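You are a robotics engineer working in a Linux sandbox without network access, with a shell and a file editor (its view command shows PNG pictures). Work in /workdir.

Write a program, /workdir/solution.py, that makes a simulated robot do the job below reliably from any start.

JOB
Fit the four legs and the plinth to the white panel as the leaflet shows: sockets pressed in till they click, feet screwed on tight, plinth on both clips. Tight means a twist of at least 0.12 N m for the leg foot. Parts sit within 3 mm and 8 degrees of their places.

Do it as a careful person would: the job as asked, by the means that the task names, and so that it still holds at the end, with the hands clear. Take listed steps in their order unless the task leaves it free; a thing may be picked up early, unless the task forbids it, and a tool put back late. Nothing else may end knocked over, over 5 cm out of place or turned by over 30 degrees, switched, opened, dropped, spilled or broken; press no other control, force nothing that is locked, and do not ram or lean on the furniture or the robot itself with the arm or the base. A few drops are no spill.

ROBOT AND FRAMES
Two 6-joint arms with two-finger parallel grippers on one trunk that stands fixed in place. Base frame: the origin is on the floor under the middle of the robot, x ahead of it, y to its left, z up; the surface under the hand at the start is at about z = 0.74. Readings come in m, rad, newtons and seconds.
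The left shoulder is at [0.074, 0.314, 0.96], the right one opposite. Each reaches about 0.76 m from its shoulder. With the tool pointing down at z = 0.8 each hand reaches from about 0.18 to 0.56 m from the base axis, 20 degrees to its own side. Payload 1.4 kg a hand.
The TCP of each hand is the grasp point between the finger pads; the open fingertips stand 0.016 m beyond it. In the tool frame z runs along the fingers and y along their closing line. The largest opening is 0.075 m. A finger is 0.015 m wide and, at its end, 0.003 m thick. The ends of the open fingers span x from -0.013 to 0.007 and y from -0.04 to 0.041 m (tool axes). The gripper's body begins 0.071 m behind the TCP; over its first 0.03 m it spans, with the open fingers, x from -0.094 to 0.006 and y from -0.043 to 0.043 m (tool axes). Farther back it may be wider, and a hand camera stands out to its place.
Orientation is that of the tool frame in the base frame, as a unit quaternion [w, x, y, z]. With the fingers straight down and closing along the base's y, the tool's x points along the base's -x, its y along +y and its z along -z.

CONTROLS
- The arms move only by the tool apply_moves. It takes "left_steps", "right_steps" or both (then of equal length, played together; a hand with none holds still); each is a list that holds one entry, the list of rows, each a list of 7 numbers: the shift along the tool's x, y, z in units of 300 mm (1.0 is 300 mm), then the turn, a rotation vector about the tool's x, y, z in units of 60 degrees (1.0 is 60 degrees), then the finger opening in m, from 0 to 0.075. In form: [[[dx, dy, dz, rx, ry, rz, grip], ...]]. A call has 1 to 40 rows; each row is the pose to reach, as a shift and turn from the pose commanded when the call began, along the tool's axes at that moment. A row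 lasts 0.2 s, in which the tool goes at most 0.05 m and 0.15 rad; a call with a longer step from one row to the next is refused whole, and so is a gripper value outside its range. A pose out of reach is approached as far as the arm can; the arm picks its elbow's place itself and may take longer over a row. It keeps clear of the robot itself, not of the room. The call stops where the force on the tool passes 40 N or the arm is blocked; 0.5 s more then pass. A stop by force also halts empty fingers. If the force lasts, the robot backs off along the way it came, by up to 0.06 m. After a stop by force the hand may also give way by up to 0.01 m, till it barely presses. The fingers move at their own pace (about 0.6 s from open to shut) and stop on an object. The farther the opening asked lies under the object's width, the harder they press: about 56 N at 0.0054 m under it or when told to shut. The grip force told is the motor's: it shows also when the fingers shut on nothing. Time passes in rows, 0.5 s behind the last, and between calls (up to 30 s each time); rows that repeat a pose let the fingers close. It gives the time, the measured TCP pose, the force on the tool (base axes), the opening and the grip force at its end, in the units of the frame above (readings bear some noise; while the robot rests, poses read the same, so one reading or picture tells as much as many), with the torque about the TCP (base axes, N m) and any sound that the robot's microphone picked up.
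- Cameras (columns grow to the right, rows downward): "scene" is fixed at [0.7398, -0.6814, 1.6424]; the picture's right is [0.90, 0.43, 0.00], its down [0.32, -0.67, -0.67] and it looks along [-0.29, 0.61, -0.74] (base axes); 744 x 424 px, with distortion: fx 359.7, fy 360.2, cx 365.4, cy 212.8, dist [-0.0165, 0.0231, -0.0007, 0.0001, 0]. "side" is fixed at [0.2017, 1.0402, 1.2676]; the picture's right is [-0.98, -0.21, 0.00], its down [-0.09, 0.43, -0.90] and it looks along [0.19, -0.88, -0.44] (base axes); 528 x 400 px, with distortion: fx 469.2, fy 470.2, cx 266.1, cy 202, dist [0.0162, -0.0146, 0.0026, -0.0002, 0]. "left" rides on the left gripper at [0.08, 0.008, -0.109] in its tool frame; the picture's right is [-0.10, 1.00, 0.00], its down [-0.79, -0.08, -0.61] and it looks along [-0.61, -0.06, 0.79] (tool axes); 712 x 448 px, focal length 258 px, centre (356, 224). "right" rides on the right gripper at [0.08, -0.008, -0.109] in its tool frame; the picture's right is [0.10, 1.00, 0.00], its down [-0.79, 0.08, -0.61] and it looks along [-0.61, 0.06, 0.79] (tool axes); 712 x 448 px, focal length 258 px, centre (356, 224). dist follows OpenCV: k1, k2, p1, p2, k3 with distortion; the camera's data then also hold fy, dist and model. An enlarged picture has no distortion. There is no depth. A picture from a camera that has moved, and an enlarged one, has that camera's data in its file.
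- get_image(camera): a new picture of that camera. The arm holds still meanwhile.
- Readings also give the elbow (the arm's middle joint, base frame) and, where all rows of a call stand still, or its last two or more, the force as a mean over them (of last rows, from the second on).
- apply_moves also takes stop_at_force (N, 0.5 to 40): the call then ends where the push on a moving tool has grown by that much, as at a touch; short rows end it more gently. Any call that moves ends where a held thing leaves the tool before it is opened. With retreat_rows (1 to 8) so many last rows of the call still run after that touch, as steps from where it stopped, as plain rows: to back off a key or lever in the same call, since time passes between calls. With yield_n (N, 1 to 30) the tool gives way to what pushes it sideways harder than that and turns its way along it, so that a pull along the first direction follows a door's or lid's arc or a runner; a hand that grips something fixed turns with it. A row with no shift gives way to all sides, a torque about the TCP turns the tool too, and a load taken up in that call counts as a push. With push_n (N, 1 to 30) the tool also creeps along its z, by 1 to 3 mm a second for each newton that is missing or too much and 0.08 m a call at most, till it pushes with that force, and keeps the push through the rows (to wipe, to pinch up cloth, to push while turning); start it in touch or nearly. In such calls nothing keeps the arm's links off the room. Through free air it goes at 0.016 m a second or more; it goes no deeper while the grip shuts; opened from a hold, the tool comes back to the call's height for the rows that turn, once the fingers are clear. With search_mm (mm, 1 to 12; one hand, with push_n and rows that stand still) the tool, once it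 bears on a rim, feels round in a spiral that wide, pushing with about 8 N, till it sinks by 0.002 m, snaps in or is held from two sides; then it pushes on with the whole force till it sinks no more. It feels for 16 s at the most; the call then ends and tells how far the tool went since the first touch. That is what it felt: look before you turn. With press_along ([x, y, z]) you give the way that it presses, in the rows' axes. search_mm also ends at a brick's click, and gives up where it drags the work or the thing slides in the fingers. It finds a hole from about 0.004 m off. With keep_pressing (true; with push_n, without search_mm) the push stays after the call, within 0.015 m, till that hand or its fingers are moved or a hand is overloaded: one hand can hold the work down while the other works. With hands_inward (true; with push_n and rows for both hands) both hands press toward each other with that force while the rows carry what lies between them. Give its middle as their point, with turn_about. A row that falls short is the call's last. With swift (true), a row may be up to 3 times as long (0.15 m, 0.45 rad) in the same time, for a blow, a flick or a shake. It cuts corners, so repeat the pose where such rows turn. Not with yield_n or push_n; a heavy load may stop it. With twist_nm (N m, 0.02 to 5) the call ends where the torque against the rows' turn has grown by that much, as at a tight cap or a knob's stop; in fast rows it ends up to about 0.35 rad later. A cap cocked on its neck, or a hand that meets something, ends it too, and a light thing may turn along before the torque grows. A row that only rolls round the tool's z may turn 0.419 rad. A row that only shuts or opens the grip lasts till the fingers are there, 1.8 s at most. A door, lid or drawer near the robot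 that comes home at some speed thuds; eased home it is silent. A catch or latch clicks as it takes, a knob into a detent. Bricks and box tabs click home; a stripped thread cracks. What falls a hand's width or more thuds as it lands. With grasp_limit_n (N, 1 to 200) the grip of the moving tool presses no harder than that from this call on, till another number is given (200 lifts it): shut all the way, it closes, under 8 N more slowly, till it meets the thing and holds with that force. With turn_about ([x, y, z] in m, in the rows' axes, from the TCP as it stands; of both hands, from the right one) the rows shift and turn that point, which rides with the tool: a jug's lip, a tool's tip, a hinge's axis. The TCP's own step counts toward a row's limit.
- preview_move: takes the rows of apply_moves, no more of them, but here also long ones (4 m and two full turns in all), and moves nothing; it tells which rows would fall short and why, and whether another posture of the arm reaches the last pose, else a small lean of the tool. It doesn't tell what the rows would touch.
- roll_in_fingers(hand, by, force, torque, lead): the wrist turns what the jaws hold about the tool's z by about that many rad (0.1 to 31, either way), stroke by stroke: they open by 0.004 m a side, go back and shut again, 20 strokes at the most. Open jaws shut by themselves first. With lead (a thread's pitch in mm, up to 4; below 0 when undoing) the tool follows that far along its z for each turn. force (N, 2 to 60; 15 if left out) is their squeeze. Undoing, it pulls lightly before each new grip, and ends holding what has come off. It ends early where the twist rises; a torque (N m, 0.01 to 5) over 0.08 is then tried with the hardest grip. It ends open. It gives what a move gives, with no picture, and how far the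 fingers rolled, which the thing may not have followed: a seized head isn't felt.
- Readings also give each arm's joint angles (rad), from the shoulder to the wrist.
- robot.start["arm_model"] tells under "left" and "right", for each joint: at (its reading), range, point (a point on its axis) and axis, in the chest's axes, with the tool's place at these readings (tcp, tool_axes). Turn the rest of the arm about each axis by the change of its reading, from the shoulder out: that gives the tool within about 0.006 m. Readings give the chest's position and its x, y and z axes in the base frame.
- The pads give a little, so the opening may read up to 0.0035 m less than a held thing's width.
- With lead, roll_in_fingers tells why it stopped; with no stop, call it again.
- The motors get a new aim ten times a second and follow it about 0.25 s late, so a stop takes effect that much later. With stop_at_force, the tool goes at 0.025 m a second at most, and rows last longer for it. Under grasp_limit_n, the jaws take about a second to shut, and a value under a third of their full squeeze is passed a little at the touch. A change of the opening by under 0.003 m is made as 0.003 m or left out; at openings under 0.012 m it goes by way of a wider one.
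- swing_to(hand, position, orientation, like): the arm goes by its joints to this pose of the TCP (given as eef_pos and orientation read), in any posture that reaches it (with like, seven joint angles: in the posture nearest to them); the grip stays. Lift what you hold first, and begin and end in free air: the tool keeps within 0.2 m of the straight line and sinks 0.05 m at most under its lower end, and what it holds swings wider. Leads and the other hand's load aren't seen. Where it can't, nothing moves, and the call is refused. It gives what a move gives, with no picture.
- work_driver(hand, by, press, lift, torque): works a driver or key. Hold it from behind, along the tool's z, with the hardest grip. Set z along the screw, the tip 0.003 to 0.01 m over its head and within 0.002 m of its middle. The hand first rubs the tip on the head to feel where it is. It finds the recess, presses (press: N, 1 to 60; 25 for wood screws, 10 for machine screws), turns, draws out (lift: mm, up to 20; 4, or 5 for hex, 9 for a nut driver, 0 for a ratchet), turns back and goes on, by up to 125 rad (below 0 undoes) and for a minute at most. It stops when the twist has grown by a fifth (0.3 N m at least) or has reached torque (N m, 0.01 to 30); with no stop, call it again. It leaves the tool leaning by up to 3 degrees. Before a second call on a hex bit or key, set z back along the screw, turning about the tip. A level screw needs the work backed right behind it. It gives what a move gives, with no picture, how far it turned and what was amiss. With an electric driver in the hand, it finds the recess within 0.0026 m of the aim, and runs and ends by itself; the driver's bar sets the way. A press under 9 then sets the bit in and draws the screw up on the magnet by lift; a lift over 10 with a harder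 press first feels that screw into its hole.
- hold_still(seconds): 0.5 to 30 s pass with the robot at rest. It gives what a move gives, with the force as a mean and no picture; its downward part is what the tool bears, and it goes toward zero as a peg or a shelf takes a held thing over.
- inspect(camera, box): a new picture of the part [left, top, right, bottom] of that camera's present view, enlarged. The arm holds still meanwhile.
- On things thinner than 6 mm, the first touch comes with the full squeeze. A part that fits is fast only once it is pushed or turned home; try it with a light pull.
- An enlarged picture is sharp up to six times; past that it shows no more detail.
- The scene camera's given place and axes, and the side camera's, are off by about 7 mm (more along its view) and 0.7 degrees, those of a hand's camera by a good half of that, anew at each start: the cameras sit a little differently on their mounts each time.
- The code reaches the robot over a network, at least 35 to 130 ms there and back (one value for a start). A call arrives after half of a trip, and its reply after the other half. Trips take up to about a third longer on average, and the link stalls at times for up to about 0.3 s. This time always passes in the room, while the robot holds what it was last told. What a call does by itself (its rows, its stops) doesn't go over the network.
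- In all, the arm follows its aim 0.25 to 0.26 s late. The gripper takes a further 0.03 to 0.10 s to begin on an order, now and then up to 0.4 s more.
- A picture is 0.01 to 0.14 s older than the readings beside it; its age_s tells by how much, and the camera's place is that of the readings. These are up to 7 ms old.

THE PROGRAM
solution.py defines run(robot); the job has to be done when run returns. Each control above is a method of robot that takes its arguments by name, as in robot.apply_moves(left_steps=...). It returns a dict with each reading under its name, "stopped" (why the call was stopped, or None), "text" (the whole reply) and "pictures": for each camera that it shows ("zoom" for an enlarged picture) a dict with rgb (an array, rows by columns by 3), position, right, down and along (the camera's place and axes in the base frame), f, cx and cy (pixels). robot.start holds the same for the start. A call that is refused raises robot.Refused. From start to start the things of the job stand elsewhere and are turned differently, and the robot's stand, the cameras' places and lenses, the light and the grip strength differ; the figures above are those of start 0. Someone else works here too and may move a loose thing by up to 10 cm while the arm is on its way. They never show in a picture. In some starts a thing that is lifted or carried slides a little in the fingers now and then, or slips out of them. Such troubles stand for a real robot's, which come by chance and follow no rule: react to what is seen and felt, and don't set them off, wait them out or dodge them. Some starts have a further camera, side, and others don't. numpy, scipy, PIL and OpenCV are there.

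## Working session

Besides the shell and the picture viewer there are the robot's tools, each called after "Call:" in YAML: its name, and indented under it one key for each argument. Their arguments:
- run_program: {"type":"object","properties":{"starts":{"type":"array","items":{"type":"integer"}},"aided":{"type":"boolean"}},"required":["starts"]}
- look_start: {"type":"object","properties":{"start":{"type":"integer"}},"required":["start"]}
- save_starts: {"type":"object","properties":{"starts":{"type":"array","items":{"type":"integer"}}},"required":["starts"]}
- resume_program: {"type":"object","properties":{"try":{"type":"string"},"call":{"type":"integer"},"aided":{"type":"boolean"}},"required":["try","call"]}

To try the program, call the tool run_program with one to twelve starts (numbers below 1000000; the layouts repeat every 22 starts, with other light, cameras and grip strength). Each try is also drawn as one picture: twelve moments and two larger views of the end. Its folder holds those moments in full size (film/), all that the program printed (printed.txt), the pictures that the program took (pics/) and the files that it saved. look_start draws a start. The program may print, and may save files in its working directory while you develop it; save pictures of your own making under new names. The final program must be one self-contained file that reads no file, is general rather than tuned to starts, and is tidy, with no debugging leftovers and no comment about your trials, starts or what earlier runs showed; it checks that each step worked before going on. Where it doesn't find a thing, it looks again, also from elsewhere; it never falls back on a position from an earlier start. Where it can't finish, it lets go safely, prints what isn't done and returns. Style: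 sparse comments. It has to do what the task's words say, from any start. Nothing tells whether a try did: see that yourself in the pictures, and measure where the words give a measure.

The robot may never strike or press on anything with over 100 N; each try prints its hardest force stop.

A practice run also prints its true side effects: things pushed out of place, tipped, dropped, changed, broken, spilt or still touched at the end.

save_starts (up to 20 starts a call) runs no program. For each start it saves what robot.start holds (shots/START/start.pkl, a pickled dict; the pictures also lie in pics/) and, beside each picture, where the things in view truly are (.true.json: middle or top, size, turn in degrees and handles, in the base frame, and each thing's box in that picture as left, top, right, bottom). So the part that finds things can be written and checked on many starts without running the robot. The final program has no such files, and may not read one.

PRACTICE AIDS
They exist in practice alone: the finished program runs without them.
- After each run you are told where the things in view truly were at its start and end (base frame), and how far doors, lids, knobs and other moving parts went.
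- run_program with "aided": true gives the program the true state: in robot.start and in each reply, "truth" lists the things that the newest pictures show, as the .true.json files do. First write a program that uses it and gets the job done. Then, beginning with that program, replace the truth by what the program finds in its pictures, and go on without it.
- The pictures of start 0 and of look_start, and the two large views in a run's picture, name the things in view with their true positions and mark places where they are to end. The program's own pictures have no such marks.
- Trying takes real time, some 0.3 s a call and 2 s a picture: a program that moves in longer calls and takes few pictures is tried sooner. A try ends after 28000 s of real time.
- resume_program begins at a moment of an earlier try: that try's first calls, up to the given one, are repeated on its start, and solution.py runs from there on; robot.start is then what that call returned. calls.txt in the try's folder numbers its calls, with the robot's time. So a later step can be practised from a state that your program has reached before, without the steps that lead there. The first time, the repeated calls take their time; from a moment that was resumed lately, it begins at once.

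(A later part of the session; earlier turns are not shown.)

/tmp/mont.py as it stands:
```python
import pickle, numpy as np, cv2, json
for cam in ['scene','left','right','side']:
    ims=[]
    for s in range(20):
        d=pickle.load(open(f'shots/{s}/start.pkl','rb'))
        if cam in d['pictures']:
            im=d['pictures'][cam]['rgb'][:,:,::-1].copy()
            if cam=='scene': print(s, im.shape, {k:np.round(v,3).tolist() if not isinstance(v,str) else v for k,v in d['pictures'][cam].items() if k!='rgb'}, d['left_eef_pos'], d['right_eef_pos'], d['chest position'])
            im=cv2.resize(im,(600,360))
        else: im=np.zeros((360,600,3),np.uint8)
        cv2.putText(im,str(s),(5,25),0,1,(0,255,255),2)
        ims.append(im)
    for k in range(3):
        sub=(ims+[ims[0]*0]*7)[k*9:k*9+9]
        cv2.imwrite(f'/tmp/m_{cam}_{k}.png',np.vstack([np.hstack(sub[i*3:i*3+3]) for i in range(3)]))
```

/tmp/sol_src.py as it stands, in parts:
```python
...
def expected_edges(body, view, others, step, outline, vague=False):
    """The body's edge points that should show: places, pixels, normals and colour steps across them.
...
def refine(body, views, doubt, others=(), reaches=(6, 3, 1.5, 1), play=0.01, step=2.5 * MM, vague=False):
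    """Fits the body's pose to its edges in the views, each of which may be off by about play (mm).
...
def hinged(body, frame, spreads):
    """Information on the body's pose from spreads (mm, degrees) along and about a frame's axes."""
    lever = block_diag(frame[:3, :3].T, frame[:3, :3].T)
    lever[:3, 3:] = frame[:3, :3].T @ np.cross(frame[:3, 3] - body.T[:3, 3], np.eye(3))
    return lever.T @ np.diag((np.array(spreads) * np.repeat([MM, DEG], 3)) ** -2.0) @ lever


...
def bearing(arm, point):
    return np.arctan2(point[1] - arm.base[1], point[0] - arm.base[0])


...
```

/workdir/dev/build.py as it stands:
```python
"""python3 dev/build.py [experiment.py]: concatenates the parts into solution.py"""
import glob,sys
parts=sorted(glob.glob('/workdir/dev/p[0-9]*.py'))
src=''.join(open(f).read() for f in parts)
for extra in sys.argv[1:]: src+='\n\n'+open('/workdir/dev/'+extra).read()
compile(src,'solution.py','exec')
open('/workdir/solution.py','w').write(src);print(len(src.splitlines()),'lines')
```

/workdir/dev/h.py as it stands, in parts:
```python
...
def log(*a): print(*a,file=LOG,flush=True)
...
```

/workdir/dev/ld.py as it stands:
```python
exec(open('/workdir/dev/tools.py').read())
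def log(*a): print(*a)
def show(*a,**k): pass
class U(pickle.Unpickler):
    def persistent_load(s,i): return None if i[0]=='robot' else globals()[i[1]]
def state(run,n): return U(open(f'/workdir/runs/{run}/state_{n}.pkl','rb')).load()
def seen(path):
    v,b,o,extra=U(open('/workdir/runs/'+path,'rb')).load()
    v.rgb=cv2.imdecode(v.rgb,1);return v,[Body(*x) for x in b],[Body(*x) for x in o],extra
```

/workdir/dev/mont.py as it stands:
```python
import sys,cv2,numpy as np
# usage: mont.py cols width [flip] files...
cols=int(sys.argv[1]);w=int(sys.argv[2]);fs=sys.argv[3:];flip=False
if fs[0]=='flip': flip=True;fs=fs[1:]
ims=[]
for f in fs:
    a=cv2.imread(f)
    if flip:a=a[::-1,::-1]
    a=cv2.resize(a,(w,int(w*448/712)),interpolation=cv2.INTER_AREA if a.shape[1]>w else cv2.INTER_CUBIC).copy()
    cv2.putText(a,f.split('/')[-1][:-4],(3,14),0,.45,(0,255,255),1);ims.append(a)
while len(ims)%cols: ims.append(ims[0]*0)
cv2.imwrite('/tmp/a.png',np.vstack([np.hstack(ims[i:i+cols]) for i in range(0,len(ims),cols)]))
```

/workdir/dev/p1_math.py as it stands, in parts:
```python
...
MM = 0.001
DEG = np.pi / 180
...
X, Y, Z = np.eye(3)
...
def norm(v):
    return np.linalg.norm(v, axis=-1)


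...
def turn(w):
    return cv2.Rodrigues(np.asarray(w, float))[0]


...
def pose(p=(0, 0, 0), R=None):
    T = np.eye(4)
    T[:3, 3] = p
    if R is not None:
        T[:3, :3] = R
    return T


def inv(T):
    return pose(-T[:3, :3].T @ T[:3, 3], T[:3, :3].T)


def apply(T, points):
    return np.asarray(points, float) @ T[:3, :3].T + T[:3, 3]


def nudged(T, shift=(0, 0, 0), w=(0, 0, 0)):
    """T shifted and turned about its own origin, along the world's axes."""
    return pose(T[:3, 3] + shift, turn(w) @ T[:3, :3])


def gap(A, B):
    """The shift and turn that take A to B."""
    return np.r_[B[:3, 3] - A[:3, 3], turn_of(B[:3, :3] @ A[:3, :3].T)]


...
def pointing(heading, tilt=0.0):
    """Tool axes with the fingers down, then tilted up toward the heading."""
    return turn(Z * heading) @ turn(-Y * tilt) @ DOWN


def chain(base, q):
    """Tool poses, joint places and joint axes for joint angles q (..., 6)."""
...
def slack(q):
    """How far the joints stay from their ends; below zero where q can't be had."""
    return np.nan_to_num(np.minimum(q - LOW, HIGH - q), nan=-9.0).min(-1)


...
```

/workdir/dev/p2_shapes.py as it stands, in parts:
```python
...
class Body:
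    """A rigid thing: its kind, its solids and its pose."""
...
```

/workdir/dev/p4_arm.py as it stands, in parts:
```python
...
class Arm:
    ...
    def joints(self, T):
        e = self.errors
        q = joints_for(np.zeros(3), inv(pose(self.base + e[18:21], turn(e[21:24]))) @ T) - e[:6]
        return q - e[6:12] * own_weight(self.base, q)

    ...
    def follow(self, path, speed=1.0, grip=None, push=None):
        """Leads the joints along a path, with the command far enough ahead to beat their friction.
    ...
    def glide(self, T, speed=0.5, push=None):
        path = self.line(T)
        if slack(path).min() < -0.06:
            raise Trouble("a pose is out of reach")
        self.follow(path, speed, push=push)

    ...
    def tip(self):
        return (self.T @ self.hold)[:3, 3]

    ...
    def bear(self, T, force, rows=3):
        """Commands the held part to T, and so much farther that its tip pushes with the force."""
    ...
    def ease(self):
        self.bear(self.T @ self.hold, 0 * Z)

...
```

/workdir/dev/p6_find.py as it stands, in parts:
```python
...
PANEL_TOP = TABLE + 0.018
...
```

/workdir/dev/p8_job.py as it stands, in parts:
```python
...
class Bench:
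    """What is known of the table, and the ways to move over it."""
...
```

```bash
cd /workdir && for s in 2 5 8; do echo "--- $s"; dev/L 045_start$s | grep -E '^hold' | paste - - | awk '{gsub(/[\[\]]/," "); if (sqrt($13^2+$14^2+$15^2)>3.5 || $2<0.6 || $11<0.6) print}' | tr -s ' ' | cut -c1-150; dev/L 045_start$s | grep -E '^  twist' | awk '{printf "%s/%s ", $2,$3}'; echo;  dev/L 045_start$s | grep -E '^plinth off|^clip off|^draw|^carry|stood' | cut -c1-130; done
```

```text
--- 2
hold 0.29 77 1.1 0.9 0.6 -2.9 4. 4.8 	hold 0.57 159 5. -0.2 -0.5 -18.5 -15.2 16.8 
hold 0.69 176 -3.5 1.2 -0.6 -0.9 13.4 -3.6 	hold 0.82 208 -3.3 1.2 -2.1 1.2 -2.4 -2.9 
hold 0.78 203 -1.6 1.2 -3.2 1.8 -3. -3. 	hold 0.78 203 -1.6 1.2 -3.2 2.4 -3.4 -1.7 
hold 0.79 193 4.9 -0.1 -0.9 4.9 10.4 -24.6 	hold 0.88 221 4.9 -0.3 0.6 11.2 10.2 -15.1 
hold 0.50 86 1.5 -0.2 2.8 0.1 2. -4.2 	hold 0.60 103 0.1 -0.1 4.5 7.3 -0.7 -15. 
hold 0.58 140 -0.1 -0. 0.1 2.6 -0.6 5.4 	hold 0.51 119 4.5 0.4 -7.8 -10.6 56.5 -6.5 
hold 0.34 45 1.5 -0.1 -1.7 0.6 3.6 -2. 	hold 0.75 105 5.3 0.3 1.7 -17.4 17.2 21.2 
0.07/0.19 0.18/0.28 0.39/0.51 0.47/0.56 0.65/0.64 0.82/0.91 0.04/0.24 0.28/0.39 0.24/0.38 0.12/0.11 0.26/0.44 0.28/0.35 
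clip off 0.4534268369334236
clip off 0.9854975077476191
draw 2.44 -> 2.84 None
clip off -1.71543789009377
clip off -0.9622195881044994
carry 0.01004832727192429
plinth off [23.0193  4.4393 38.4584] [ 2.353  -1.2183  0.1849]
plinth off [ 0.3024 -5.309  16.1104] [-4.1774  1.7804 -0.5922]
  stood [-1.   2.6  3.8]
plinth off [ 1.0928 -1.8907  0.8977] [ 0.3986 -0.4421  0.0289]
plinth off [ 0.9541 -2.0448  0.7273] [ 0.2165 -1.2468  0.0394]
  stood [-0.7 -0.8  1.2]
plinth off [-1.5219  0.5267  0.8568] [ 0.3033  0.6178 -0.1658]
--- 5
hold 0.70 112 -0.9 -0.6 1.1 0.9 -0.3 -7.3 	hold 0.94 129 -4.1 -0.6 -2.2 2.4 6.2 -5.5 
hold 0.56 110 0.4 0.6 -1. -3. -9.6 24.9 	hold 0.56 110 0.3 0.7 -1. -5.1 -14.2 31.3 
hold 0.77 153 -0.1 -0. -0.1 1.8 0.1 0.9 	hold 0.82 150 7.3 1.7 -12.2 -6.8 70.4 4.8 
hold 0.40 56 -1.5 -0.2 0.1 1.1 -3.2 -10.2 	hold 0.48 85 2. -0.2 1.4 3.4 110.6 -10.2 
hold 0.41 72 -0.4 0. 1.2 0. -9.5 -3.5 	hold 0.73 115 0.2 0. 3.4 -2.5 -123.5 6. 
0.10/0.18 0.17/0.29 0.56/0.70 0.51/0.67 0.00/0.20 0.37/0.58 0.32/0.55 0.08/0.20 0.31/0.53 0.41/0.51 0.08/0.26 0.24/0.42 0.29/0.43 
clip off -2.642401524619659
clip off 0.2361982393765386
clip off 1.19025096986012
draw -inf -> 2.12 ('left', (-95, -100), array([-0.06,  0.04,  0.  ]), array([-0.0385,  0.018 ,  0.    ,  0.    ,  0.    , -0.211 ]
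--- 8
hold 0.91 126 -4.5 -0.1 -0.9 -0.7 -4.3 7.4 	hold 0.91 124 -4.5 -0. -1.6 -2.5 7.7 8.4 
hold 0.62 141 -2.5 -1.1 -1. 0.7 -15.3 -1.5 	hold 0.92 195 -2.3 -0.8 -3.2 -4.5 -11.6 4.2 
hold 0.94 226 3. -2.1 -0.4 4.9 10.2 -20.1 	hold 0.95 226 3. -2.2 -0.4 10.2 12.1 -11.9 
hold 0.59 114 0.5 -1.1 -2.2 1.2 9.7 -3.7 	hold 0.51 126 2.3 -1. -1.2 1.9 33.3 0.5 
hold 0.53 129 0.4 -0. 1.8 -0.1 -0.7 0.7 	hold 0.54 130 6.3 -0.2 2.6 1.3 116.8 -4.8 
hold 0.58 114 0.3 0. -2.5 -0.1 5.7 1.1 	hold 0.57 148 7.2 -0. 3.7 0.4 63.7 -1.6 
hold 0.69 130 1.3 0.7 -4.4 -1.3 11.1 10.1 	hold 0.62 157 9.3 0.9 2.9 -4.3 34.1 9.5 
hold 0.65 117 -2.6 -1.3 -1.3 -8.4 -3.4 -18.4 	hold 0.57 106 -4.1 -0.9 1.3 -26.4 -35.3 -16.3 
hold 0.52 94 0.3 0.4 -0.7 -6.9 -7.3 17.3 	hold 0.47 87 0.7 0.3 -1. -38.4 -32. 9. 
hold 0.51 97 0.1 0.3 -0.5 -1.8 -6.1 15.2 	hold 0.57 107 -1.2 0.3 1.7 -1.7 -27.2 23.5 
hold 0.16 22 -0.3 -1.4 -0.4 5. 0.3 -19.5 	hold 0.50 56 -7.7 -1. 0.3 -17.8 -141.6 12.9 
hold 0.34 42 -2.3 -1.2 -1. 0.4 3. 3.7 	hold 0.69 78 -6.9 -1.2 0.2 0.3 -24.5 1.8 
hold 0.37 58 0.2 1.9 3.1 -5.4 1.1 38.3 	hold 0.38 67 2.5 2.4 -1.6 -22.1 79.5 56.2 
hold 0.25 35 1.2 2.4 -1.8 -6.5 6.1 45.3 	hold 0.72 107 5.6 3.8 2.3 -56.1 -10.1 126.9 
hold 0.43 56 4.2 -0.9 1.2 2.1 4.8 -1.8 	hold 0.50 66 5.9 -0.6 -0.6 -15.9 20.9 14.1 
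hold 0.67 86 4.9 -0.7 0.5 -5.5 10.4 16.5 	hold 0.68 89 5.2 -0.6 0.2 -13.5 12.2 11.5 
hold 0.13 34 -0.6 -1.4 1.9 0.7 -2.9 -11.6 	hold 0.18 44 -5.8 -0.5 -0.5 -5.1 300.9 -37. 
hold 0.22 51 -1.1 -2.5 -3.5 1.4 2.4 -48.7 	hold 0.26 54 -5.8 -1.9 -2.2 2.5 203.7 -28. 
hold 0.16 40 -0. -3.3 0.3 7.3 -0.1 -48.7 	hold 0.76 116 3.2 -4.6 7.2 39.3 34.2 -87. 
0.12/0.13 0.20/0.25 0.28/0.24 0.26/0.28 0.10/0.31 0.26/0.48 0.22/0.37 0.14/0.15 0.29/0.27 0.44/0.48 0.03/0.15 0.27/0.34 0.28/0.26 
clip off -0.013397184226526334
clip off 1.402942251963017
draw -inf -> 2.27 ('left', (-95, -100), array([-0.05,  0.03,  0.  ]), array([-0.0322,  0.0121,  0.    ,  0.    ,  0.    , -0.17  ]
draw 2.07 -> 2.47 None
clip off -0.9028733959729499
clip off -0.6360858120137177
carry 0.01031343664185655
plinth off [15.6833 -7.9718 34.3463] [-0.364   0.2623  0.3099]
plinth off [-2.3753 -3.002  10.6704] [-2.0066  2.7727 -0.3099]
  stood [ 1.7 -3.4 -0.6]
plinth off [ 1.8522 -2.8321  1.04  ] [ 0.379  -0.4611  0.1167]
plinth off [ 1.898  -2.8879  1.4147] [0.4423 0.3458 0.1236]
  stood [ 2.2 -3.1  1.6]
plinth off [-0.3939 -1.4012  1.4195] [ 0.8438 -0.4875  1.5276]
```

```bash
cd /workdir && dev/L 045_start8 | sed -n '/##### fit_tube (-95, 100) t548/,/!!!!!/p' | cut -c1-150; cd runs/045_start8; python3 ../../dev/mont.py 3 620 v04[7-9]*.jpg v05[0-5]*.jpg; sed -n '/^SOCKET\|^PEG\|^HOLES\|^FAR/,$p' ../../dev/p2_shapes.py | head -70
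```

```text
##### fit_tube (-95, 100) t548 t484
plan tube value 3.36 left [0.6238 0.0642 0.7978] lean 0 tilt 35 None
relook tube 0.86 166 [-0.7  1.5  5.3 -1.8 -5.2 -0.2]
grasp miss [-0.6 -1.4  1.2 -3.8 -4.9 -3.6] width 0.033 0.034
hold 0.59 114 [ 0.5 -1.1 -2.2  1.2  9.7 -3.7]
hold 0.51 126 [ 2.3 -1.  -1.2  1.9 33.3  0.5]
hold 0.53 129 [ 0.4 -0.   1.8 -0.1 -0.7  0.7]
hold 0.54 130 [  6.3  -0.2   2.6   1.3 116.8  -4.8]
seat socket 0.63 78 [-0.   0.3 -0.4  1.   2.2 -0. ]
seat socket 0.70 117 [ 0.  -0.5 -0.2  5.2 -7.8  0.1]
  poke [-3.2 -0.1 -2.9]
  drag [-1.6  1.7 -4.4] [ 0.8 -1.4  6.6]
  sink [-4.8  2.3 -4.9] [-4.5  5.2  0.9]
  sink [-4.5  2.1 -5.4] [-2.7  3.7  6.6]
  sink [-4.7  2.1 -5.4] [-2.1  1.6  6.1]
  poke [-4.2  2.4 -4. ]
  sink [-5.2  2.1 -5. ] [-7.   6.4  2.4]
  sink [-5.   2.4 -5.3] [-0.6  0.9  7.4]
  sink [-5.1  2.4 -5.4] [-1.5  2.4  8.7]
  poke [-4.2 -0.7 -3.9]
  sink [-5.2  0.7 -5.2] [-4.3  5.1  3.7]
  sink [-4.9  1.9 -5.4] [-0.3  1.6  7.1]
  sink [-5.1  2.2 -5.5] [-0.6  1.9  7.2]
hold 0.58 114 [ 0.3  0.  -2.5 -0.1  5.7  1.1]
hold 0.57 148 [ 7.2 -0.   3.7  0.4 63.7 -1.6]
seat socket 0.53 43 [ 1.3 -0.1  0.1  0.6  1.3  0. ]
seat socket 0.30 43 [ 1.9 -2.9  0.4 -0.1  1.8  0. ]
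!!!!! the place for the tube is not to be seen
HOLES = [(65, -100), (65, 100), (-95, -100), (-95, 100)]
FAR, NEAR = HOLES[:2], HOLES[2:]
PEG, SOCKET_FLOOR, SOCKET_TOP, TUBE_TOP, CLIP_TOP, STEM, FOOT_TOP = 11, 15, 41, 126, 16, 24, 44
SLOT_HEIGHT, PLINTH_TOP = 40, 145

SHAPES = {
    "panel": [box((-135, 135), (-150, 150), (-18, 0), WHITE, WOOD * 0.9),
              box((123, 133), (-148, 148), (0, 0.02), BLUE)] + [Round(0, 0.02, 7.7, HOLE, at=at) for at in HOLES],
    "socket": [Round(0, PEG, 7, BLACK), Round(PEG, SOCKET_FLOOR, 27.9, BLACK),
               Round(SOCKET_FLOOR, SOCKET_TOP, 21.45, BLACK, 18.4)],
    "tube": [Round(0, 84, 16.9, BLACK * 0.58, shade=0.95), Round(84, 124, 16.9, BLACK * 0.58, 11.65, shade=0.95),
             Round(124, TUBE_TOP, 15.9, BLACK, 11.65)],
    "clip": [Round(0, CLIP_TOP, 21, IVORY, 18.5), box((20, 31.5), (-4, 4), (0, CLIP_TOP), IVORY),
             Block([(x, s * y, z) for x in (31.5, 34.5) for s in (1, -1)
                    for y, z in ((5, 0), (10, 5), (10, 11), (5, 16))], IVORY)],
    "foot": [Round(0.7, 28, 10.1, BLACK), Round(28, 31.3, 15, BLACK), Round(31.3, 42.3, 25.9, GREY * 0.58, shade=0.95),
             Round(42.3, FOOT_TOP, 24.5, GREY)],
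    "plinth": [box((0, 16), (-150, 150), (0, PLINTH_TOP), GREEN)] + [
        box(x, (c + s * y0, c + s * y1), (SLOT_HEIGHT - h, SLOT_HEIGHT + h))
        for c in (100, -100) for s in (1, -1)
        for x, y0, y1, h in (((-7.8, -5.2), 5.6, 14.2, 17.7), ((-5.2, 0), 11.5, 14.2, 17.7),
                             ((-1.3, 0), 14.2, 25.8, 9.8))],
    "block": [box((-77, 77), (-77, 77), (0, 18), WOOD)],
    "high block": [box((-77, 77), (-77, 77), (0, 24), WOOD)],
    "rest": [box((-31, 47), (-62, 62), (-8, 28), WOOD)],
    "link": [Round(-40, 40, 42, BLACK)],
}


def fingers(width, grow=0.0):
    """The two fingers in the tool frame, each in a lower and an upper piece."""
    sections = ((16, -6, 3), (-25, -32, 11), (-48, -55, 20), (-58, -93, 25), (-71, -93, 25))
    return [Block([(x, s * y, z + (grow if z > 0 else 0)) for z, back, thick in piece
                   for x in (7 + grow, back - grow) for y in (width / 2 / MM - grow, width / 2 / MM + thick + grow)],
                  BLACK * 0.7) for s in (1, -1) for piece in (sections[:3], sections[2:])]


HOUSING = [box((-94, 7), (-46, 46), (-101, -68)), Round(-200, -101, 31, BLACK, at=(-44, 0))]
CAMERA_ARM = [box((72, 104), (-20, 20), (-135, -103)), box((-15, 72), (-12, 12), (-124, -113))]
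```

View /tmp/a.png

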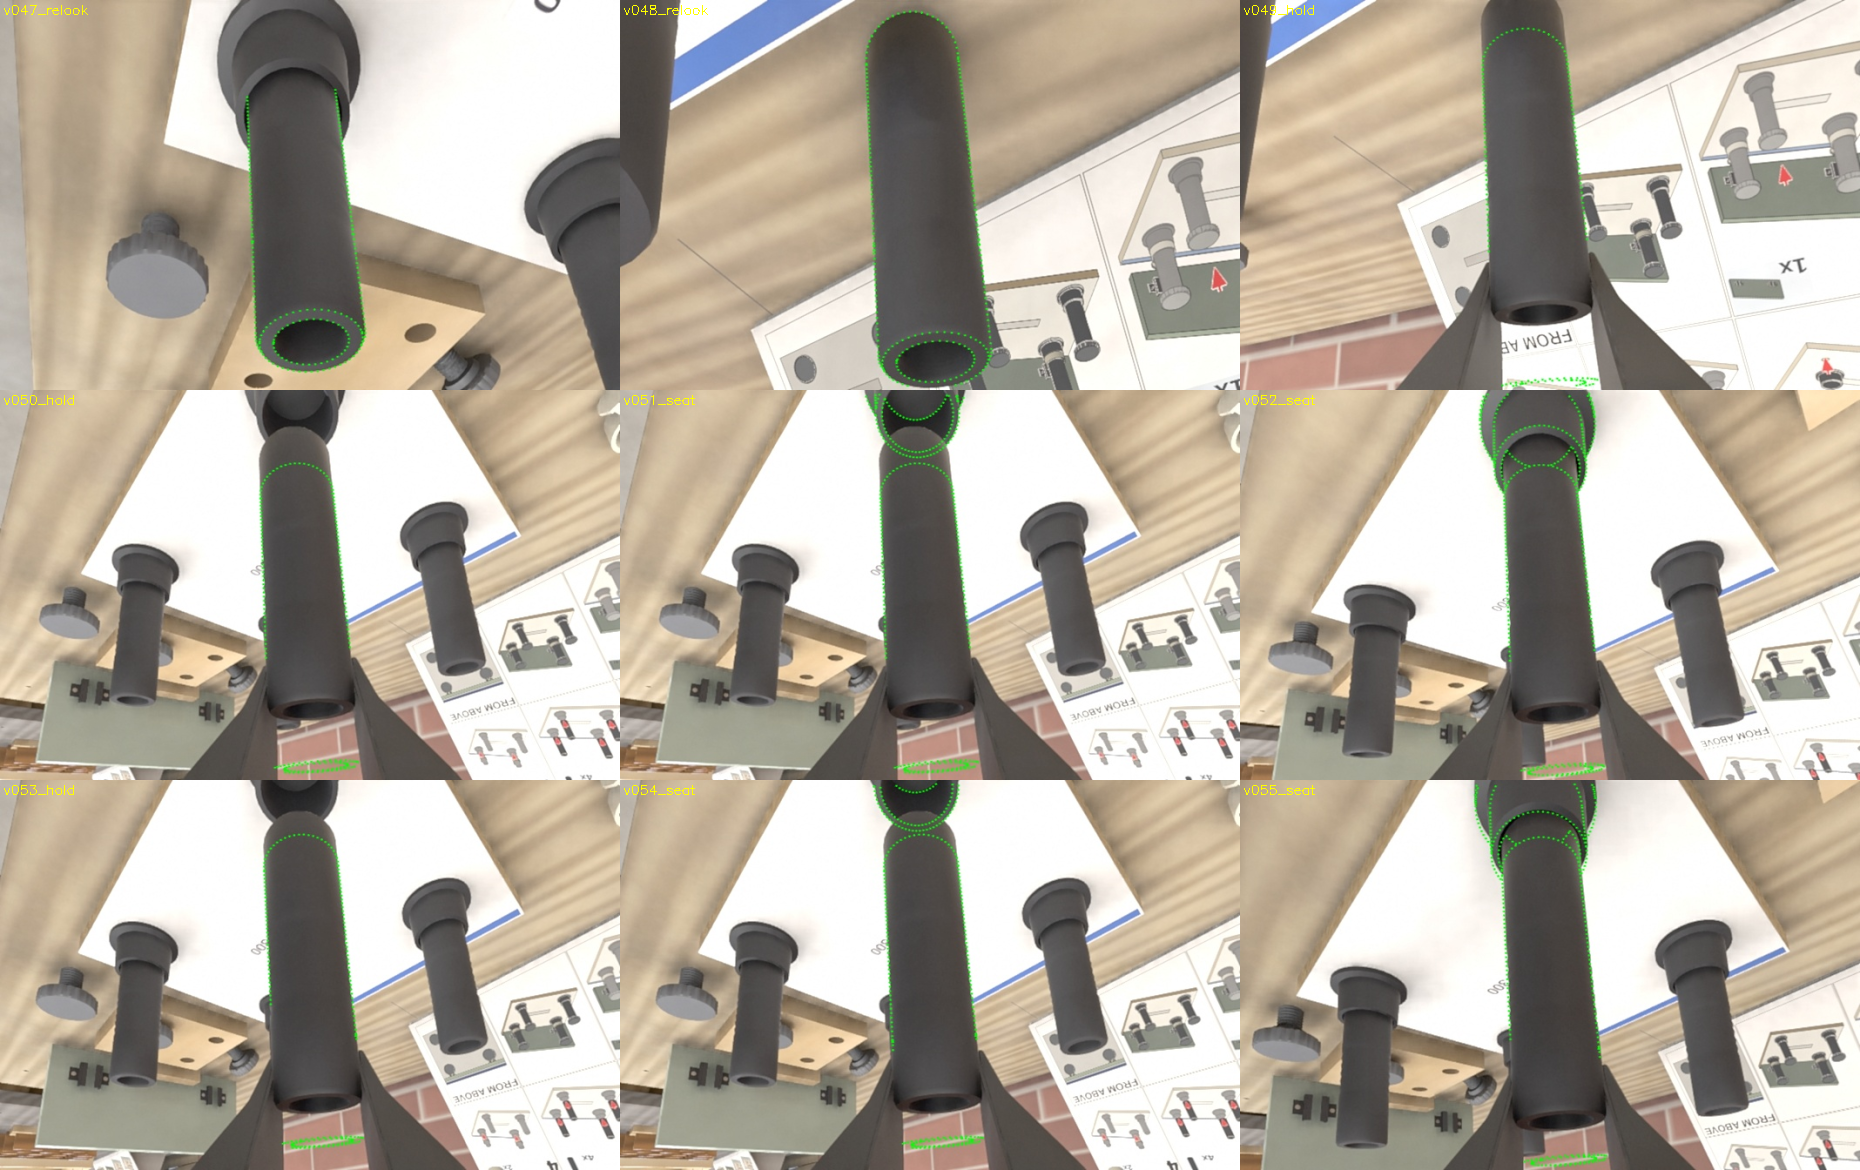

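```bash
cd /workdir/dev && cat tools.py | head -30; cat > t_hold.py <<'E'
exec(open('ld.py').read())
import glob,time
def fit_hold(part,hand,view,others):
    held=part.T
    def fit(T,spreads,reaches,odds):
        part.T=T
        found,count,_=refine(part,[view],hinged(part,hand,spreads),others,reaches,step=1.5*MM,vague=True)
        return odds*found*count,found,part.T
    fine=(1,0.6,0.5)
    first=fit(held,[2,1,2,0.7,0.7,2],(4,2)+fine,1.25)
    if first[1]>0.85: return first,first
    down=-Z-hand[:3,1]*(-Z@hand[:3,1])
    starts=[pose(hand[:3,3]+drop*MM*down)@pose(R=turn(hand[:3,1]*a*DEG))@pose(-hand[:3,3])@held for drop in (0,8,16,24) for a in (0,-14,14)]
    rough=sorted((fit(T,[6,2,6,2,8,3],(8,5,3,1.5),1) for T in starts),key=lambda f:-f[0])
    second=max((fit(f[2],[3,1,3,1.5,4,2],(2,)+fine,1) for f in rough[:3]),key=lambda f:f[0])
    return first,second
ims=[]
for f in sorted(glob.glob('/workdir/runs/045_start[258]/v*_hold.pkl')):
    v,b,o,(hand,prior)=seen(f[len('/workdir/runs/'):])
    part=Body(b[0].kind,prior);t=time.time()
    a,c=fit_hold(part,hand,v,o)
    if c[0]>a[0] or a[1]<0.6:
        d=gap(inv(hand)@prior,inv(hand)@c[2])
        pin=lambda T: apply(inv(T),hand[:3,3])
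        print(f[-22:-9],part.kind,'%.2f %d | %.2f %d'%(a[1],a[0],c[1],c[0]),((pin(c[2])-pin(prior))*1e3).round(1),(d[3:]/DEG).round(1),'%.1fs'%(time.time()-t))
        part.T=max(a,c,key=lambda f:f[0])[2]
        im=np.clip(255*(v.rgb[:,:,::-1]/255.)**(1/1.4),0,255).astype('uint8').copy()
        for u in expected_edges(part,v,o,2*MM,False,True)[1]: cv2.circle(im,tuple(np.round(u*16).astype(int)),14,(0,255,0),-1,cv2.LINE_AA,4)
        cv2.putText(im,f[-22:-9],(5,20),0,0.7,(0,255,255),2);ims.append(cv2.resize(im,(460,290)))
while len(ims)%4: ims.append(0*ims[0])
cv2.imwrite('/tmp/a.png',np.vstack([np.hstack(ims[i:i+4]) for i in range(0,len(ims),4)]))
E
python3 t_hold.py
```

```text
import glob,json,pickle,sys,time
import numpy as np,cv2
src=''.join(open(f).read() for f in sorted(glob.glob('/workdir/dev/p[0-9]*.py')))
exec(compile(src,'sol','exec'))
open('/tmp/sol_src.py','w').write(src)
np.set_printoptions(precision=4,suppress=True,linewidth=170)
def load_view(png):
    j=json.load(open(png[:-4]+'.json'));j['rgb']=np.ascontiguousarray(cv2.imread(png)[:,:,::-1])
    return View(j,pose(j['position'],Rotation.from_matrix(np.array([j['right'],j['down'],j['along']]).T).as_matrix()))
def draw(view,bodies,others=(),scale=1,im=None,gain=1.0,col=(0,255,0)):
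    if im is None: im=cv2.resize(np.clip(255*(view.rgb[:,:,::-1]/255.)**(1/gain),0,255).astype('uint8'),None,fx=scale,fy=scale,interpolation=cv2.INTER_CUBIC)
    for b in bodies:
        _,px,_,_=expected_edges(b,view,[o for o in list(bodies)+list(others) if o is not b],1.5*MM,False)
        for u in px: cv2.circle(im,tuple(np.round(((u+.5)*scale-.5)*16).astype(int)),10,col,-1,cv2.LINE_AA,4)
    return im
def grid(ims,cols,out='/tmp/a.png'):
    h=max(i.shape[0] for i in ims);w=max(i.shape[1] for i in ims)
    ims=[cv2.copyMakeBorder(i,0,h-i.shape[0],0,w-i.shape[1],0) for i in ims]
    while len(ims)%cols: ims.append(ims[0]*0)
    cv2.imwrite(out,np.vstack([np.hstack(ims[i:i+cols]) for i in range(0,len(ims),cols)]))

import os
def load_survey(s,run='017'):
    d=pickle.load(open(f'/workdir/runs/{run}_start{s}/survey.pkl','rb'));V={}
    for side in('left','right'):
        V[side]=[View(v,v['T'],[Body('hand',v['tool'],fingers(.075,1.5)),Body('hand',v['tool'],HOUSING)]) for v in d[side]['views']]
    return d,V
def truth(s):
    th={}
    for f in glob.glob(f'/workdir/shots/{s%22}/pics/*.true.json'):
5_start2/v002 socket 0.29 28 | 0.66 118 [0.4 3.7 3.3] [-1.2  1.1  0.7] 0.3s
5_start2/v008 socket 0.69 151 | 0.83 175 [-2.9 -0.8 -2.7] [ 0.1 -0.1 -0.2] 0.3s
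5_start2/v044 tube 0.79 190 | 0.88 195 [ 3.5 -0.3  2.6] [ 0.6  0.6 -0.9] 0.2s
5_start2/v055 clip 0.50 54 | 0.62 64 [-1.9  1.7  3.8] [ 0.3 -0.1 -0.8] 0.2s
5_start2/v063 clip 0.58 101 | 0.58 81 [-0.1 -0.   0.1] [ 0.2 -0.   0.3] 0.3s
5_start2/v088 foot 0.34 19 | 0.76 81 [3.1 1.5 3.7] [-0.9  1.   1.7] 0.3s
5_start5/v026 tube 0.70 98 | 0.94 121 [-1.9 -0.6 -4.6] [ 0.1  0.4 -0.3] 0.3s
5_start5/v060 clip 0.56 77 | 0.63 79 [3.9 2.1 3.8] [ 0.5 20.8 -1. ] 0.3s
5_start5/v070 clip 0.77 147 | 0.90 169 [-2.7 -1.9  0.7] [-0.1  5.1  0. ] 0.2s
5_start5/v071 clip 0.67 103 | 0.91 174 [-2.3 -0.1  0.9] [0.  5.  0.8] 0.2s
5_start5/v086 foot 0.40 28 | 0.54 49 [-11.4   1.8   8.7] [-0.1  2.5 -0.1] 0.3s
5_start5/v087 foot 0.41 36 | 0.72 82 [ 2.8 -0.3  3.3] [-0.1 -7.1  0.5] 0.4s
5_start8/v031 tube 0.62 108 | 0.94 188 [-0.6  1.4 -4. ] [-0.7 -0.9 -0.9] 0.4s
5_start8/v049 tube 0.59 83 | 0.86 187 [-0.   0.9 21.9] [-0.2  1.5 -0.4] 0.3s
5_start8/v050 tube 0.53 85 | 0.82 185 [-1.5  0.6 23.5] [-0.1  0.4 -0.1] 0.4s
5_start8/v053 tube 0.58 82 | 0.85 196 [-1.2  0.3 21.7] [ 0.   1.9 -0.1] 0.4s
5_start8/v056 tube 0.69 111 | 0.80 163 [ 2.3 -0.8 14.1] [-0.2  1.   0.5] 0.4s
5_start8/v069 clip 0.52 60 | 0.59 74 [ 1.6 -0.4  3.6] [ 0.2 20.7 -1.4] 0.3s
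5_start8/v077 clip 0.51 62 | 0.69 103 [-6.  -3.4  2.9] [ 0.7 14.1 -1.4] 0.2s
5_start8/v084 foot 0.16 4 | 0.72 59 [-4.6 -2.1 -3.2] [-0.1 -1.2 -0.1] 0.3s
5_start8/v085 foot 0.34 17 | 0.70 54 [-4.8 -2.4 -3.1] [-0.  -1.4  0.1] 0.3s
5_start8/v090 foot 0.37 27 | 0.70 72 [2.8 2.9 5.5] [-3.4 -0.4  7.9] 0.2s
5_start8/v091 foot 0.25 10 | 0.74 81 [2.4 2.6 5.7] [-3.4 -0.4  7.7] 0.2s
5_start8/v096 foot 0.43 29 | 0.51 34 [4.7 2.3 1. ] [-1.2  1.1  0.2] 0.3s
5_start8/v102 foot 0.13 5 | 0.39 34 [-6.2  1.6 13.3] [0.6 0.7 1.7] 0.4s
5_start8/v103 foot 0.22 14 | 0.40 34 [-4.7  1.8 13.8] [ 0.7 -0.   1.7] 0.2s
5_start8/v106 foot 0.16 7 | 0.76 87 [-4.5 -0.9  7.4] [ 2.5  1.9 -4.9] 0.2s
```

View /tmp/a.png

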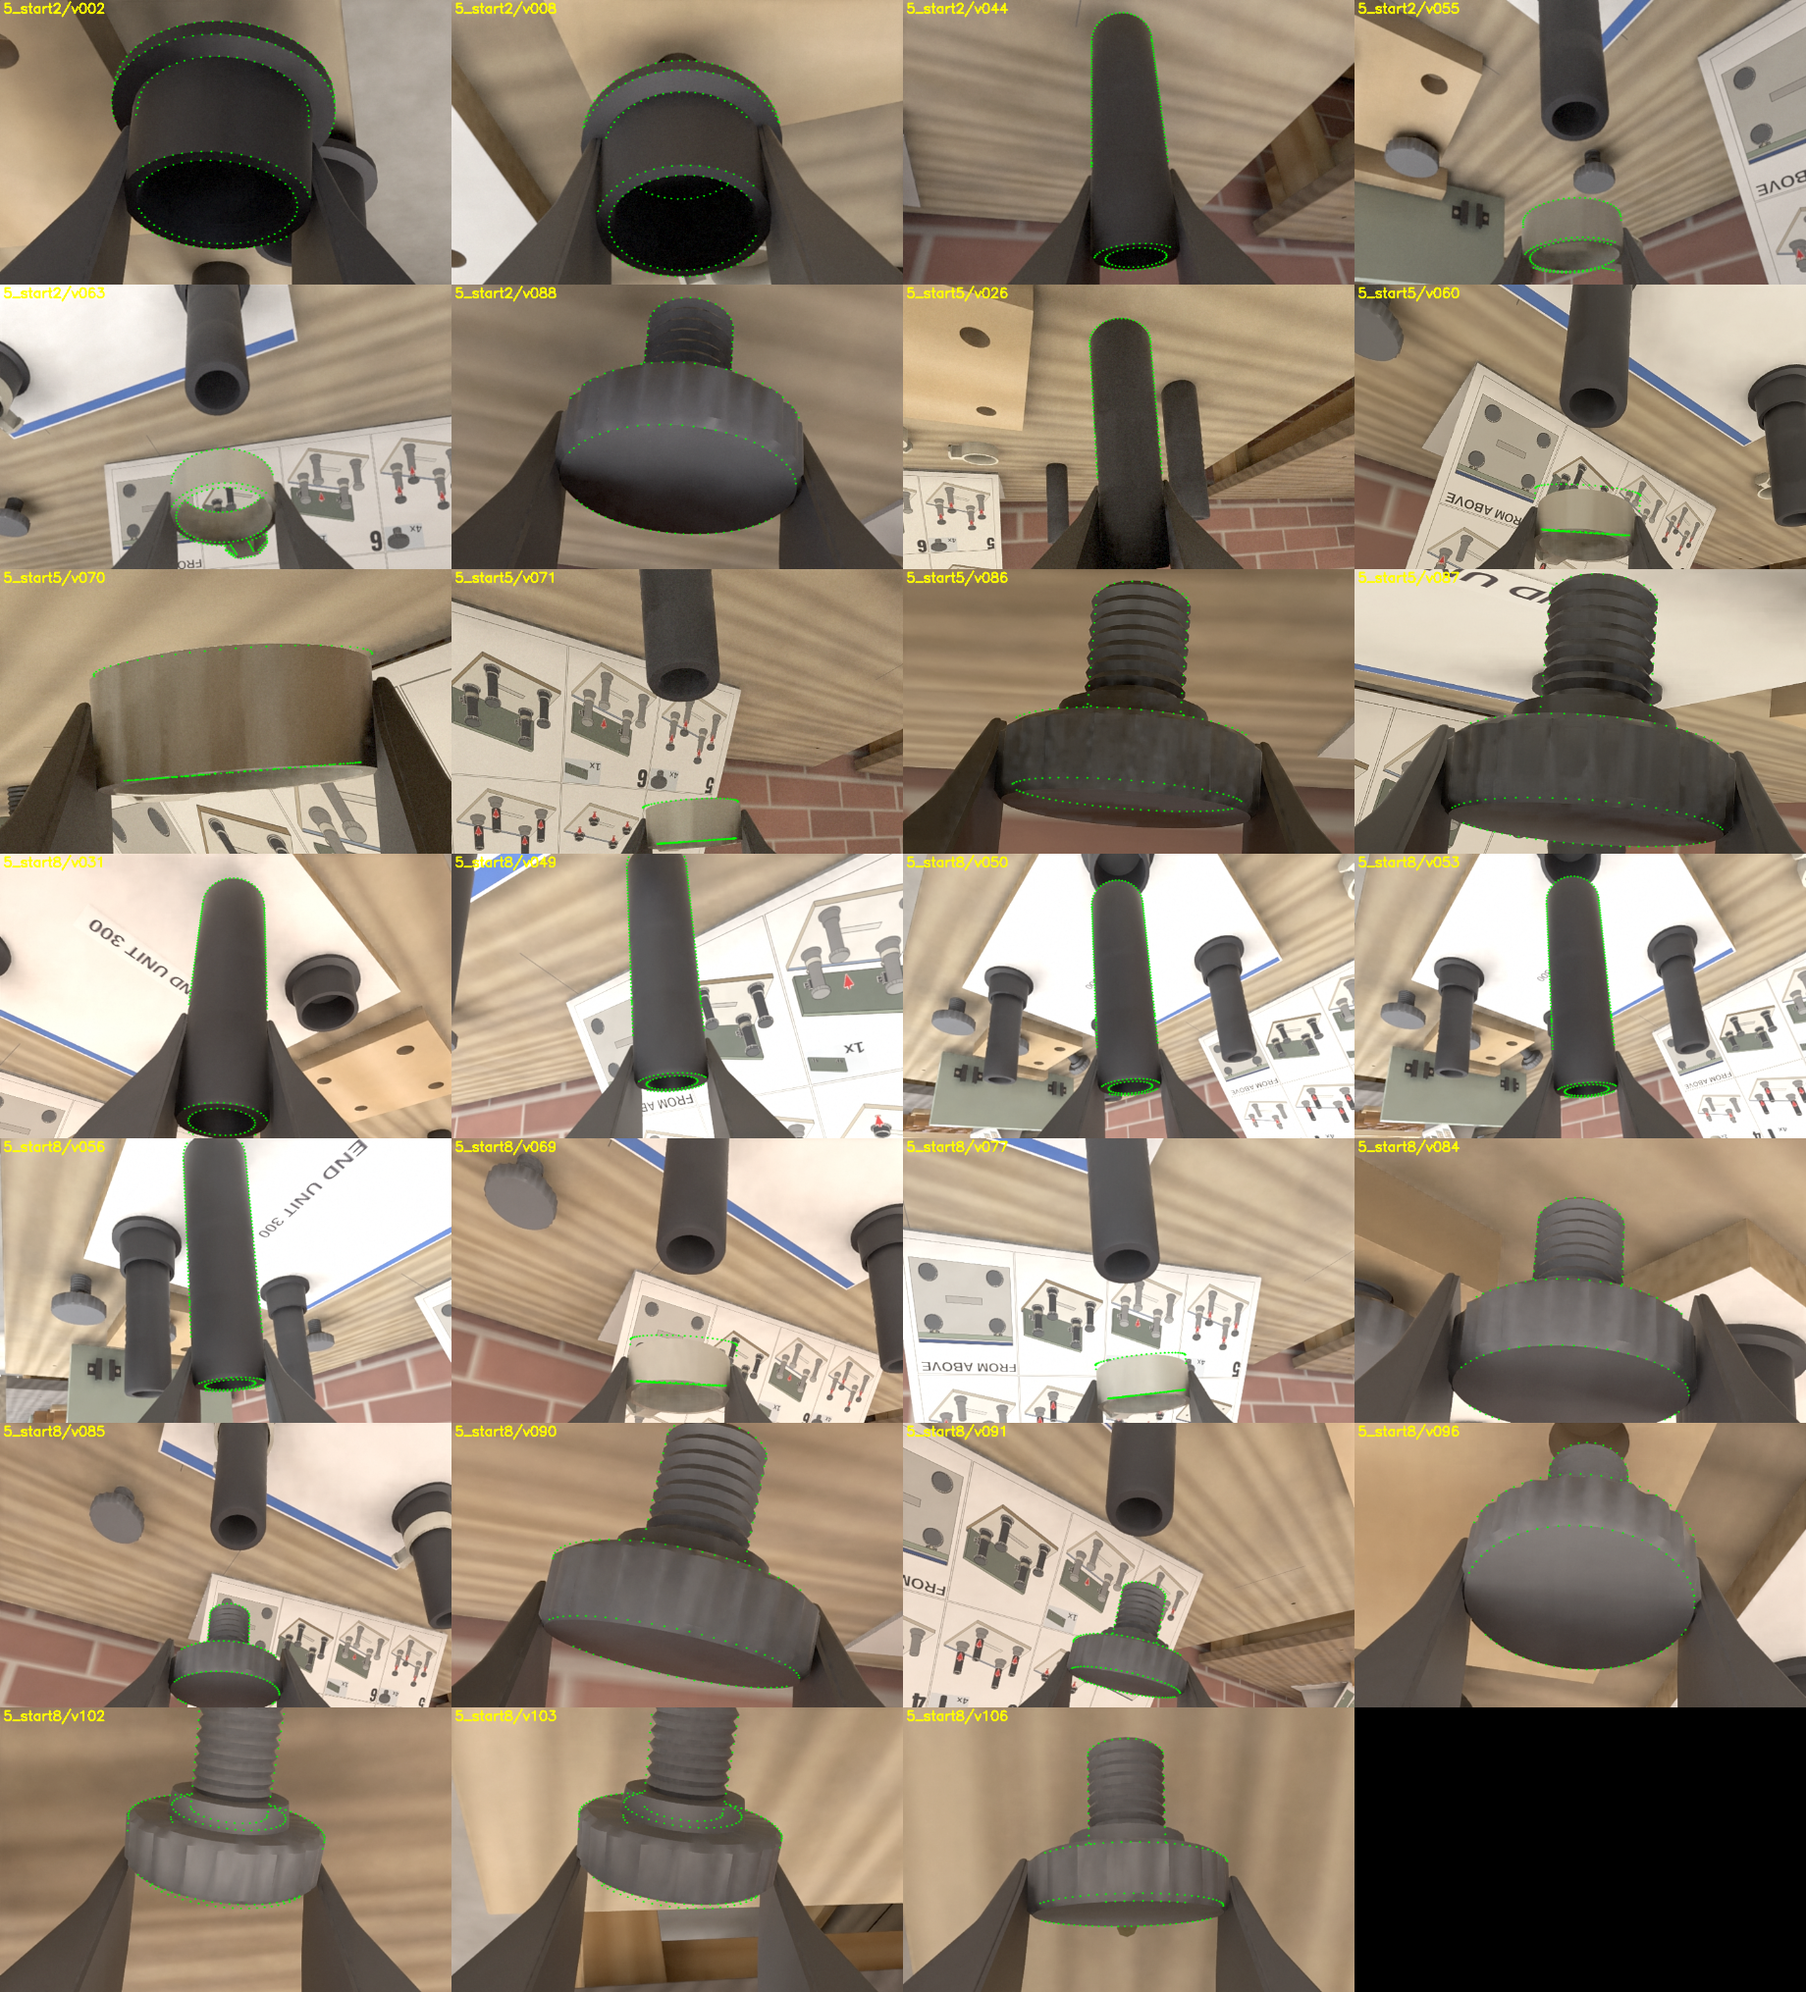

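```bash
cd /workdir/dev && cat > e11.py <<'E'
def run2(robot):
    B=Bench(robot);arm=B.arms[0]
    arm.hold=pose([0,0,0.016])
    for (x,y),tilt in (((0.40,0.08),0),((0.5,0.0),15),((0.54,-0.05),32),((0.40,0.08),45),((0.54,-0.05),22)):
        p=np.array([x,y,PANEL_TOP]);R=pointing(bearing(arm,p),tilt*DEG)
        T=pose(p,R)
        if slack(arm.joints(nudged(T,0.03*Z)@inv(arm.hold)))<0: log('unreachable',p,tilt);continue
        arm.follow([arm.joints(nudged(T,0.08*Z)@inv(arm.hold))],0.7,0.0)
        arm.glide(nudged(T,-0.006*Z)@inv(arm.hold),0.2)
        T=arm.T@arm.hold
        for f in range(6,40,2):
            aim=arm.aim.copy()
            try: arm.bear(pose([*T[:2,3],arm.tip[2]-MM],T[:3,:3]),-f*Z)
            except Trouble as e:
                log('STOP',f,e,arm.reply['stopped']);break
            d=gap(chain(arm.base,arm.q)[0],chain(arm.base,arm.aim)[0])
            last='%s tilt %d f %d  dq %s pos %.3f rot %.3f force %s'%(p,tilt,f,(arm.aim-arm.q).round(3),norm(d[:3]),norm(d[3:]),arm.force)
        log(last)
        arm.ease();arm.glide(nudged(arm.T,0.06*Z),0.3)
E
python3 build.py h.py e11.py
```

```text
2323 lines
```

Call:
run_program:
  starts: [3]
  aided: true

```text
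start 3: the program ran to its end; ended at 35 s after 23 calls; force stops 0; side effects: none; picture: runs/046_start3/film.png
truly, at the start (base frame, m): leg tube middle [0.367, 0.498, 0.803], turned 76.0 degrees; leg tube middle [0.538, 0.553, 0.803], turned -91.0 degrees; leg tube middle [0.558, 0.332, 0.803], turned 159.0 degrees; leg tube middle [0.435, 0.505, 0.803], turned -42.0 degrees; plinth clip middle [0.622, 0.422, 0.748], turned 1.0 degrees; plinth clip middle [0.537, 0.405, 0.748], turned -128.0 degrees; plinth board middle [0.495, -0.309, 0.82], turned 175.0 degrees; leg socket middle [0.293, 0.571, 0.76], turned 16.0 degrees; leg socket middle [0.299, 0.324, 0.761], turned 38.0 degrees; leg socket middle [0.444, 0.414, 0.767], turned -90.0 degrees; leg socket middle [0.3, 0.408, 0.761], turned 172.0 degrees; leg foot middle [0.338, -0.126, 0.762], turned -115.0 degrees; leg foot middle [0.547, -0.414, 0.762], turned -106.0 degrees; leg foot middle [0.337, -0.213, 0.762], turned -71.0 degrees; leg foot middle [0.636, -0.115, 0.762], turned -154.0 degrees; end unit floor middle [0.46, 0.1, 0.749], turned -90.0 degrees
truly, at the end (base frame, m): leg tube middle [0.367, 0.498, 0.803], turned 76.0 degrees; leg tube middle [0.538, 0.553, 0.803], turned -91.0 degrees; leg tube middle [0.558, 0.332, 0.803], turned 159.0 degrees; leg tube middle [0.435, 0.505, 0.803], turned -42.0 degrees; plinth clip middle [0.622, 0.422, 0.748], turned 1.0 degrees; plinth clip middle [0.537, 0.405, 0.748], turned -128.0 degrees; plinth board middle [0.495, -0.309, 0.82], turned 175.0 degrees; leg socket middle [0.293, 0.571, 0.76], turned 16.0 degrees; leg socket middle [0.299, 0.324, 0.761], turned 38.0 degrees; leg socket middle [0.444, 0.414, 0.767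], turned -90.0 degrees; leg socket middle [0.3, 0.408, 0.761], turned 172.0 degrees; leg foot middle [0.338, -0.126, 0.762], turned -115.0 degrees; leg foot middle [0.547, -0.414, 0.762], turned -106.0 degrees; leg foot middle [0.337, -0.213, 0.762], turned -71.0 degrees; leg foot middle [0.636, -0.115, 0.762], turned -154.0 degrees; end unit floor middle [0.46, 0.1, 0.749], turned -90.0 degrees
  arm.follow([arm.joints(nudged(T,0.08*Z)@inv(arm.hold))],0.7,0.0)
    ~~~~~~~~~~^^^^^^^^^^^^^^^^^^^^^^^^^^^^^^^^^^^^^^^^^^^^^^^^^^^^^^
  File "solution.py", line 701, in follow
    raise Trouble(f"the {self.side} arm was stopped: {stopped}")
<run_path>.Trouble: the left arm was stopped: fell short
```

```bash
cd /workdir && grep -v '^  #' runs/046_start3/log.txt | cut -c1-220
```

```text
STOP 36 the arm can't press there stopped in row 3 (left hand): the arm was blocked (hand on something outside); the commanded pose is now the measured one
[0.4   0.08  0.758] tilt 0 f 34  dq [ 0.     0.179  0.082 -0.184  0.001 -0.   ] pos 0.093 rot 0.076 force [ 2.1 -2.3 36.9]
Traceback (most recent call last):
  File "solution.py", line 2286, in run
    try: run2(Logged(robot))
         ~~~~^^^^^^^^^^^^^^^
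  File "solution.py", line 2312, in run2
    arm.follow([arm.joints(nudged(T,0.08*Z)@inv(arm.hold))],0.7,0.0)
    ~~~~~~~~~~^^^^^^^^^^^^^^^^^^^^^^^^^^^^^^^^^^^^^^^^^^^^^^^^^^^^^^
  File "solution.py", line 701, in follow
    raise Trouble(f"the {self.side} arm was stopped: {stopped}")
<run_path>.Trouble: the left arm was stopped: fell short
```

```bash
cd /workdir/dev && sed -i 's/for (x,y),tilt in .*/for (x,y),tilt in (((0.5,0.03),25),((0.55,-0.04),36),((0.40,0.08),50),((0.36,0.1),25)):/; s/nudged(T,0.03\*Z)@inv(arm.hold)))<0/nudged(T,0.05*Z)@inv(arm.hold)))<0.02/; s/nudged(T,0.08\*Z)/nudged(T,0.05*Z)/; s/nudged(arm.T,0.06\*Z)/nudged(arm.T,0.04*Z)/' e11.py && python3 build.py h.py e11.py
```

```text
2323 lines
```

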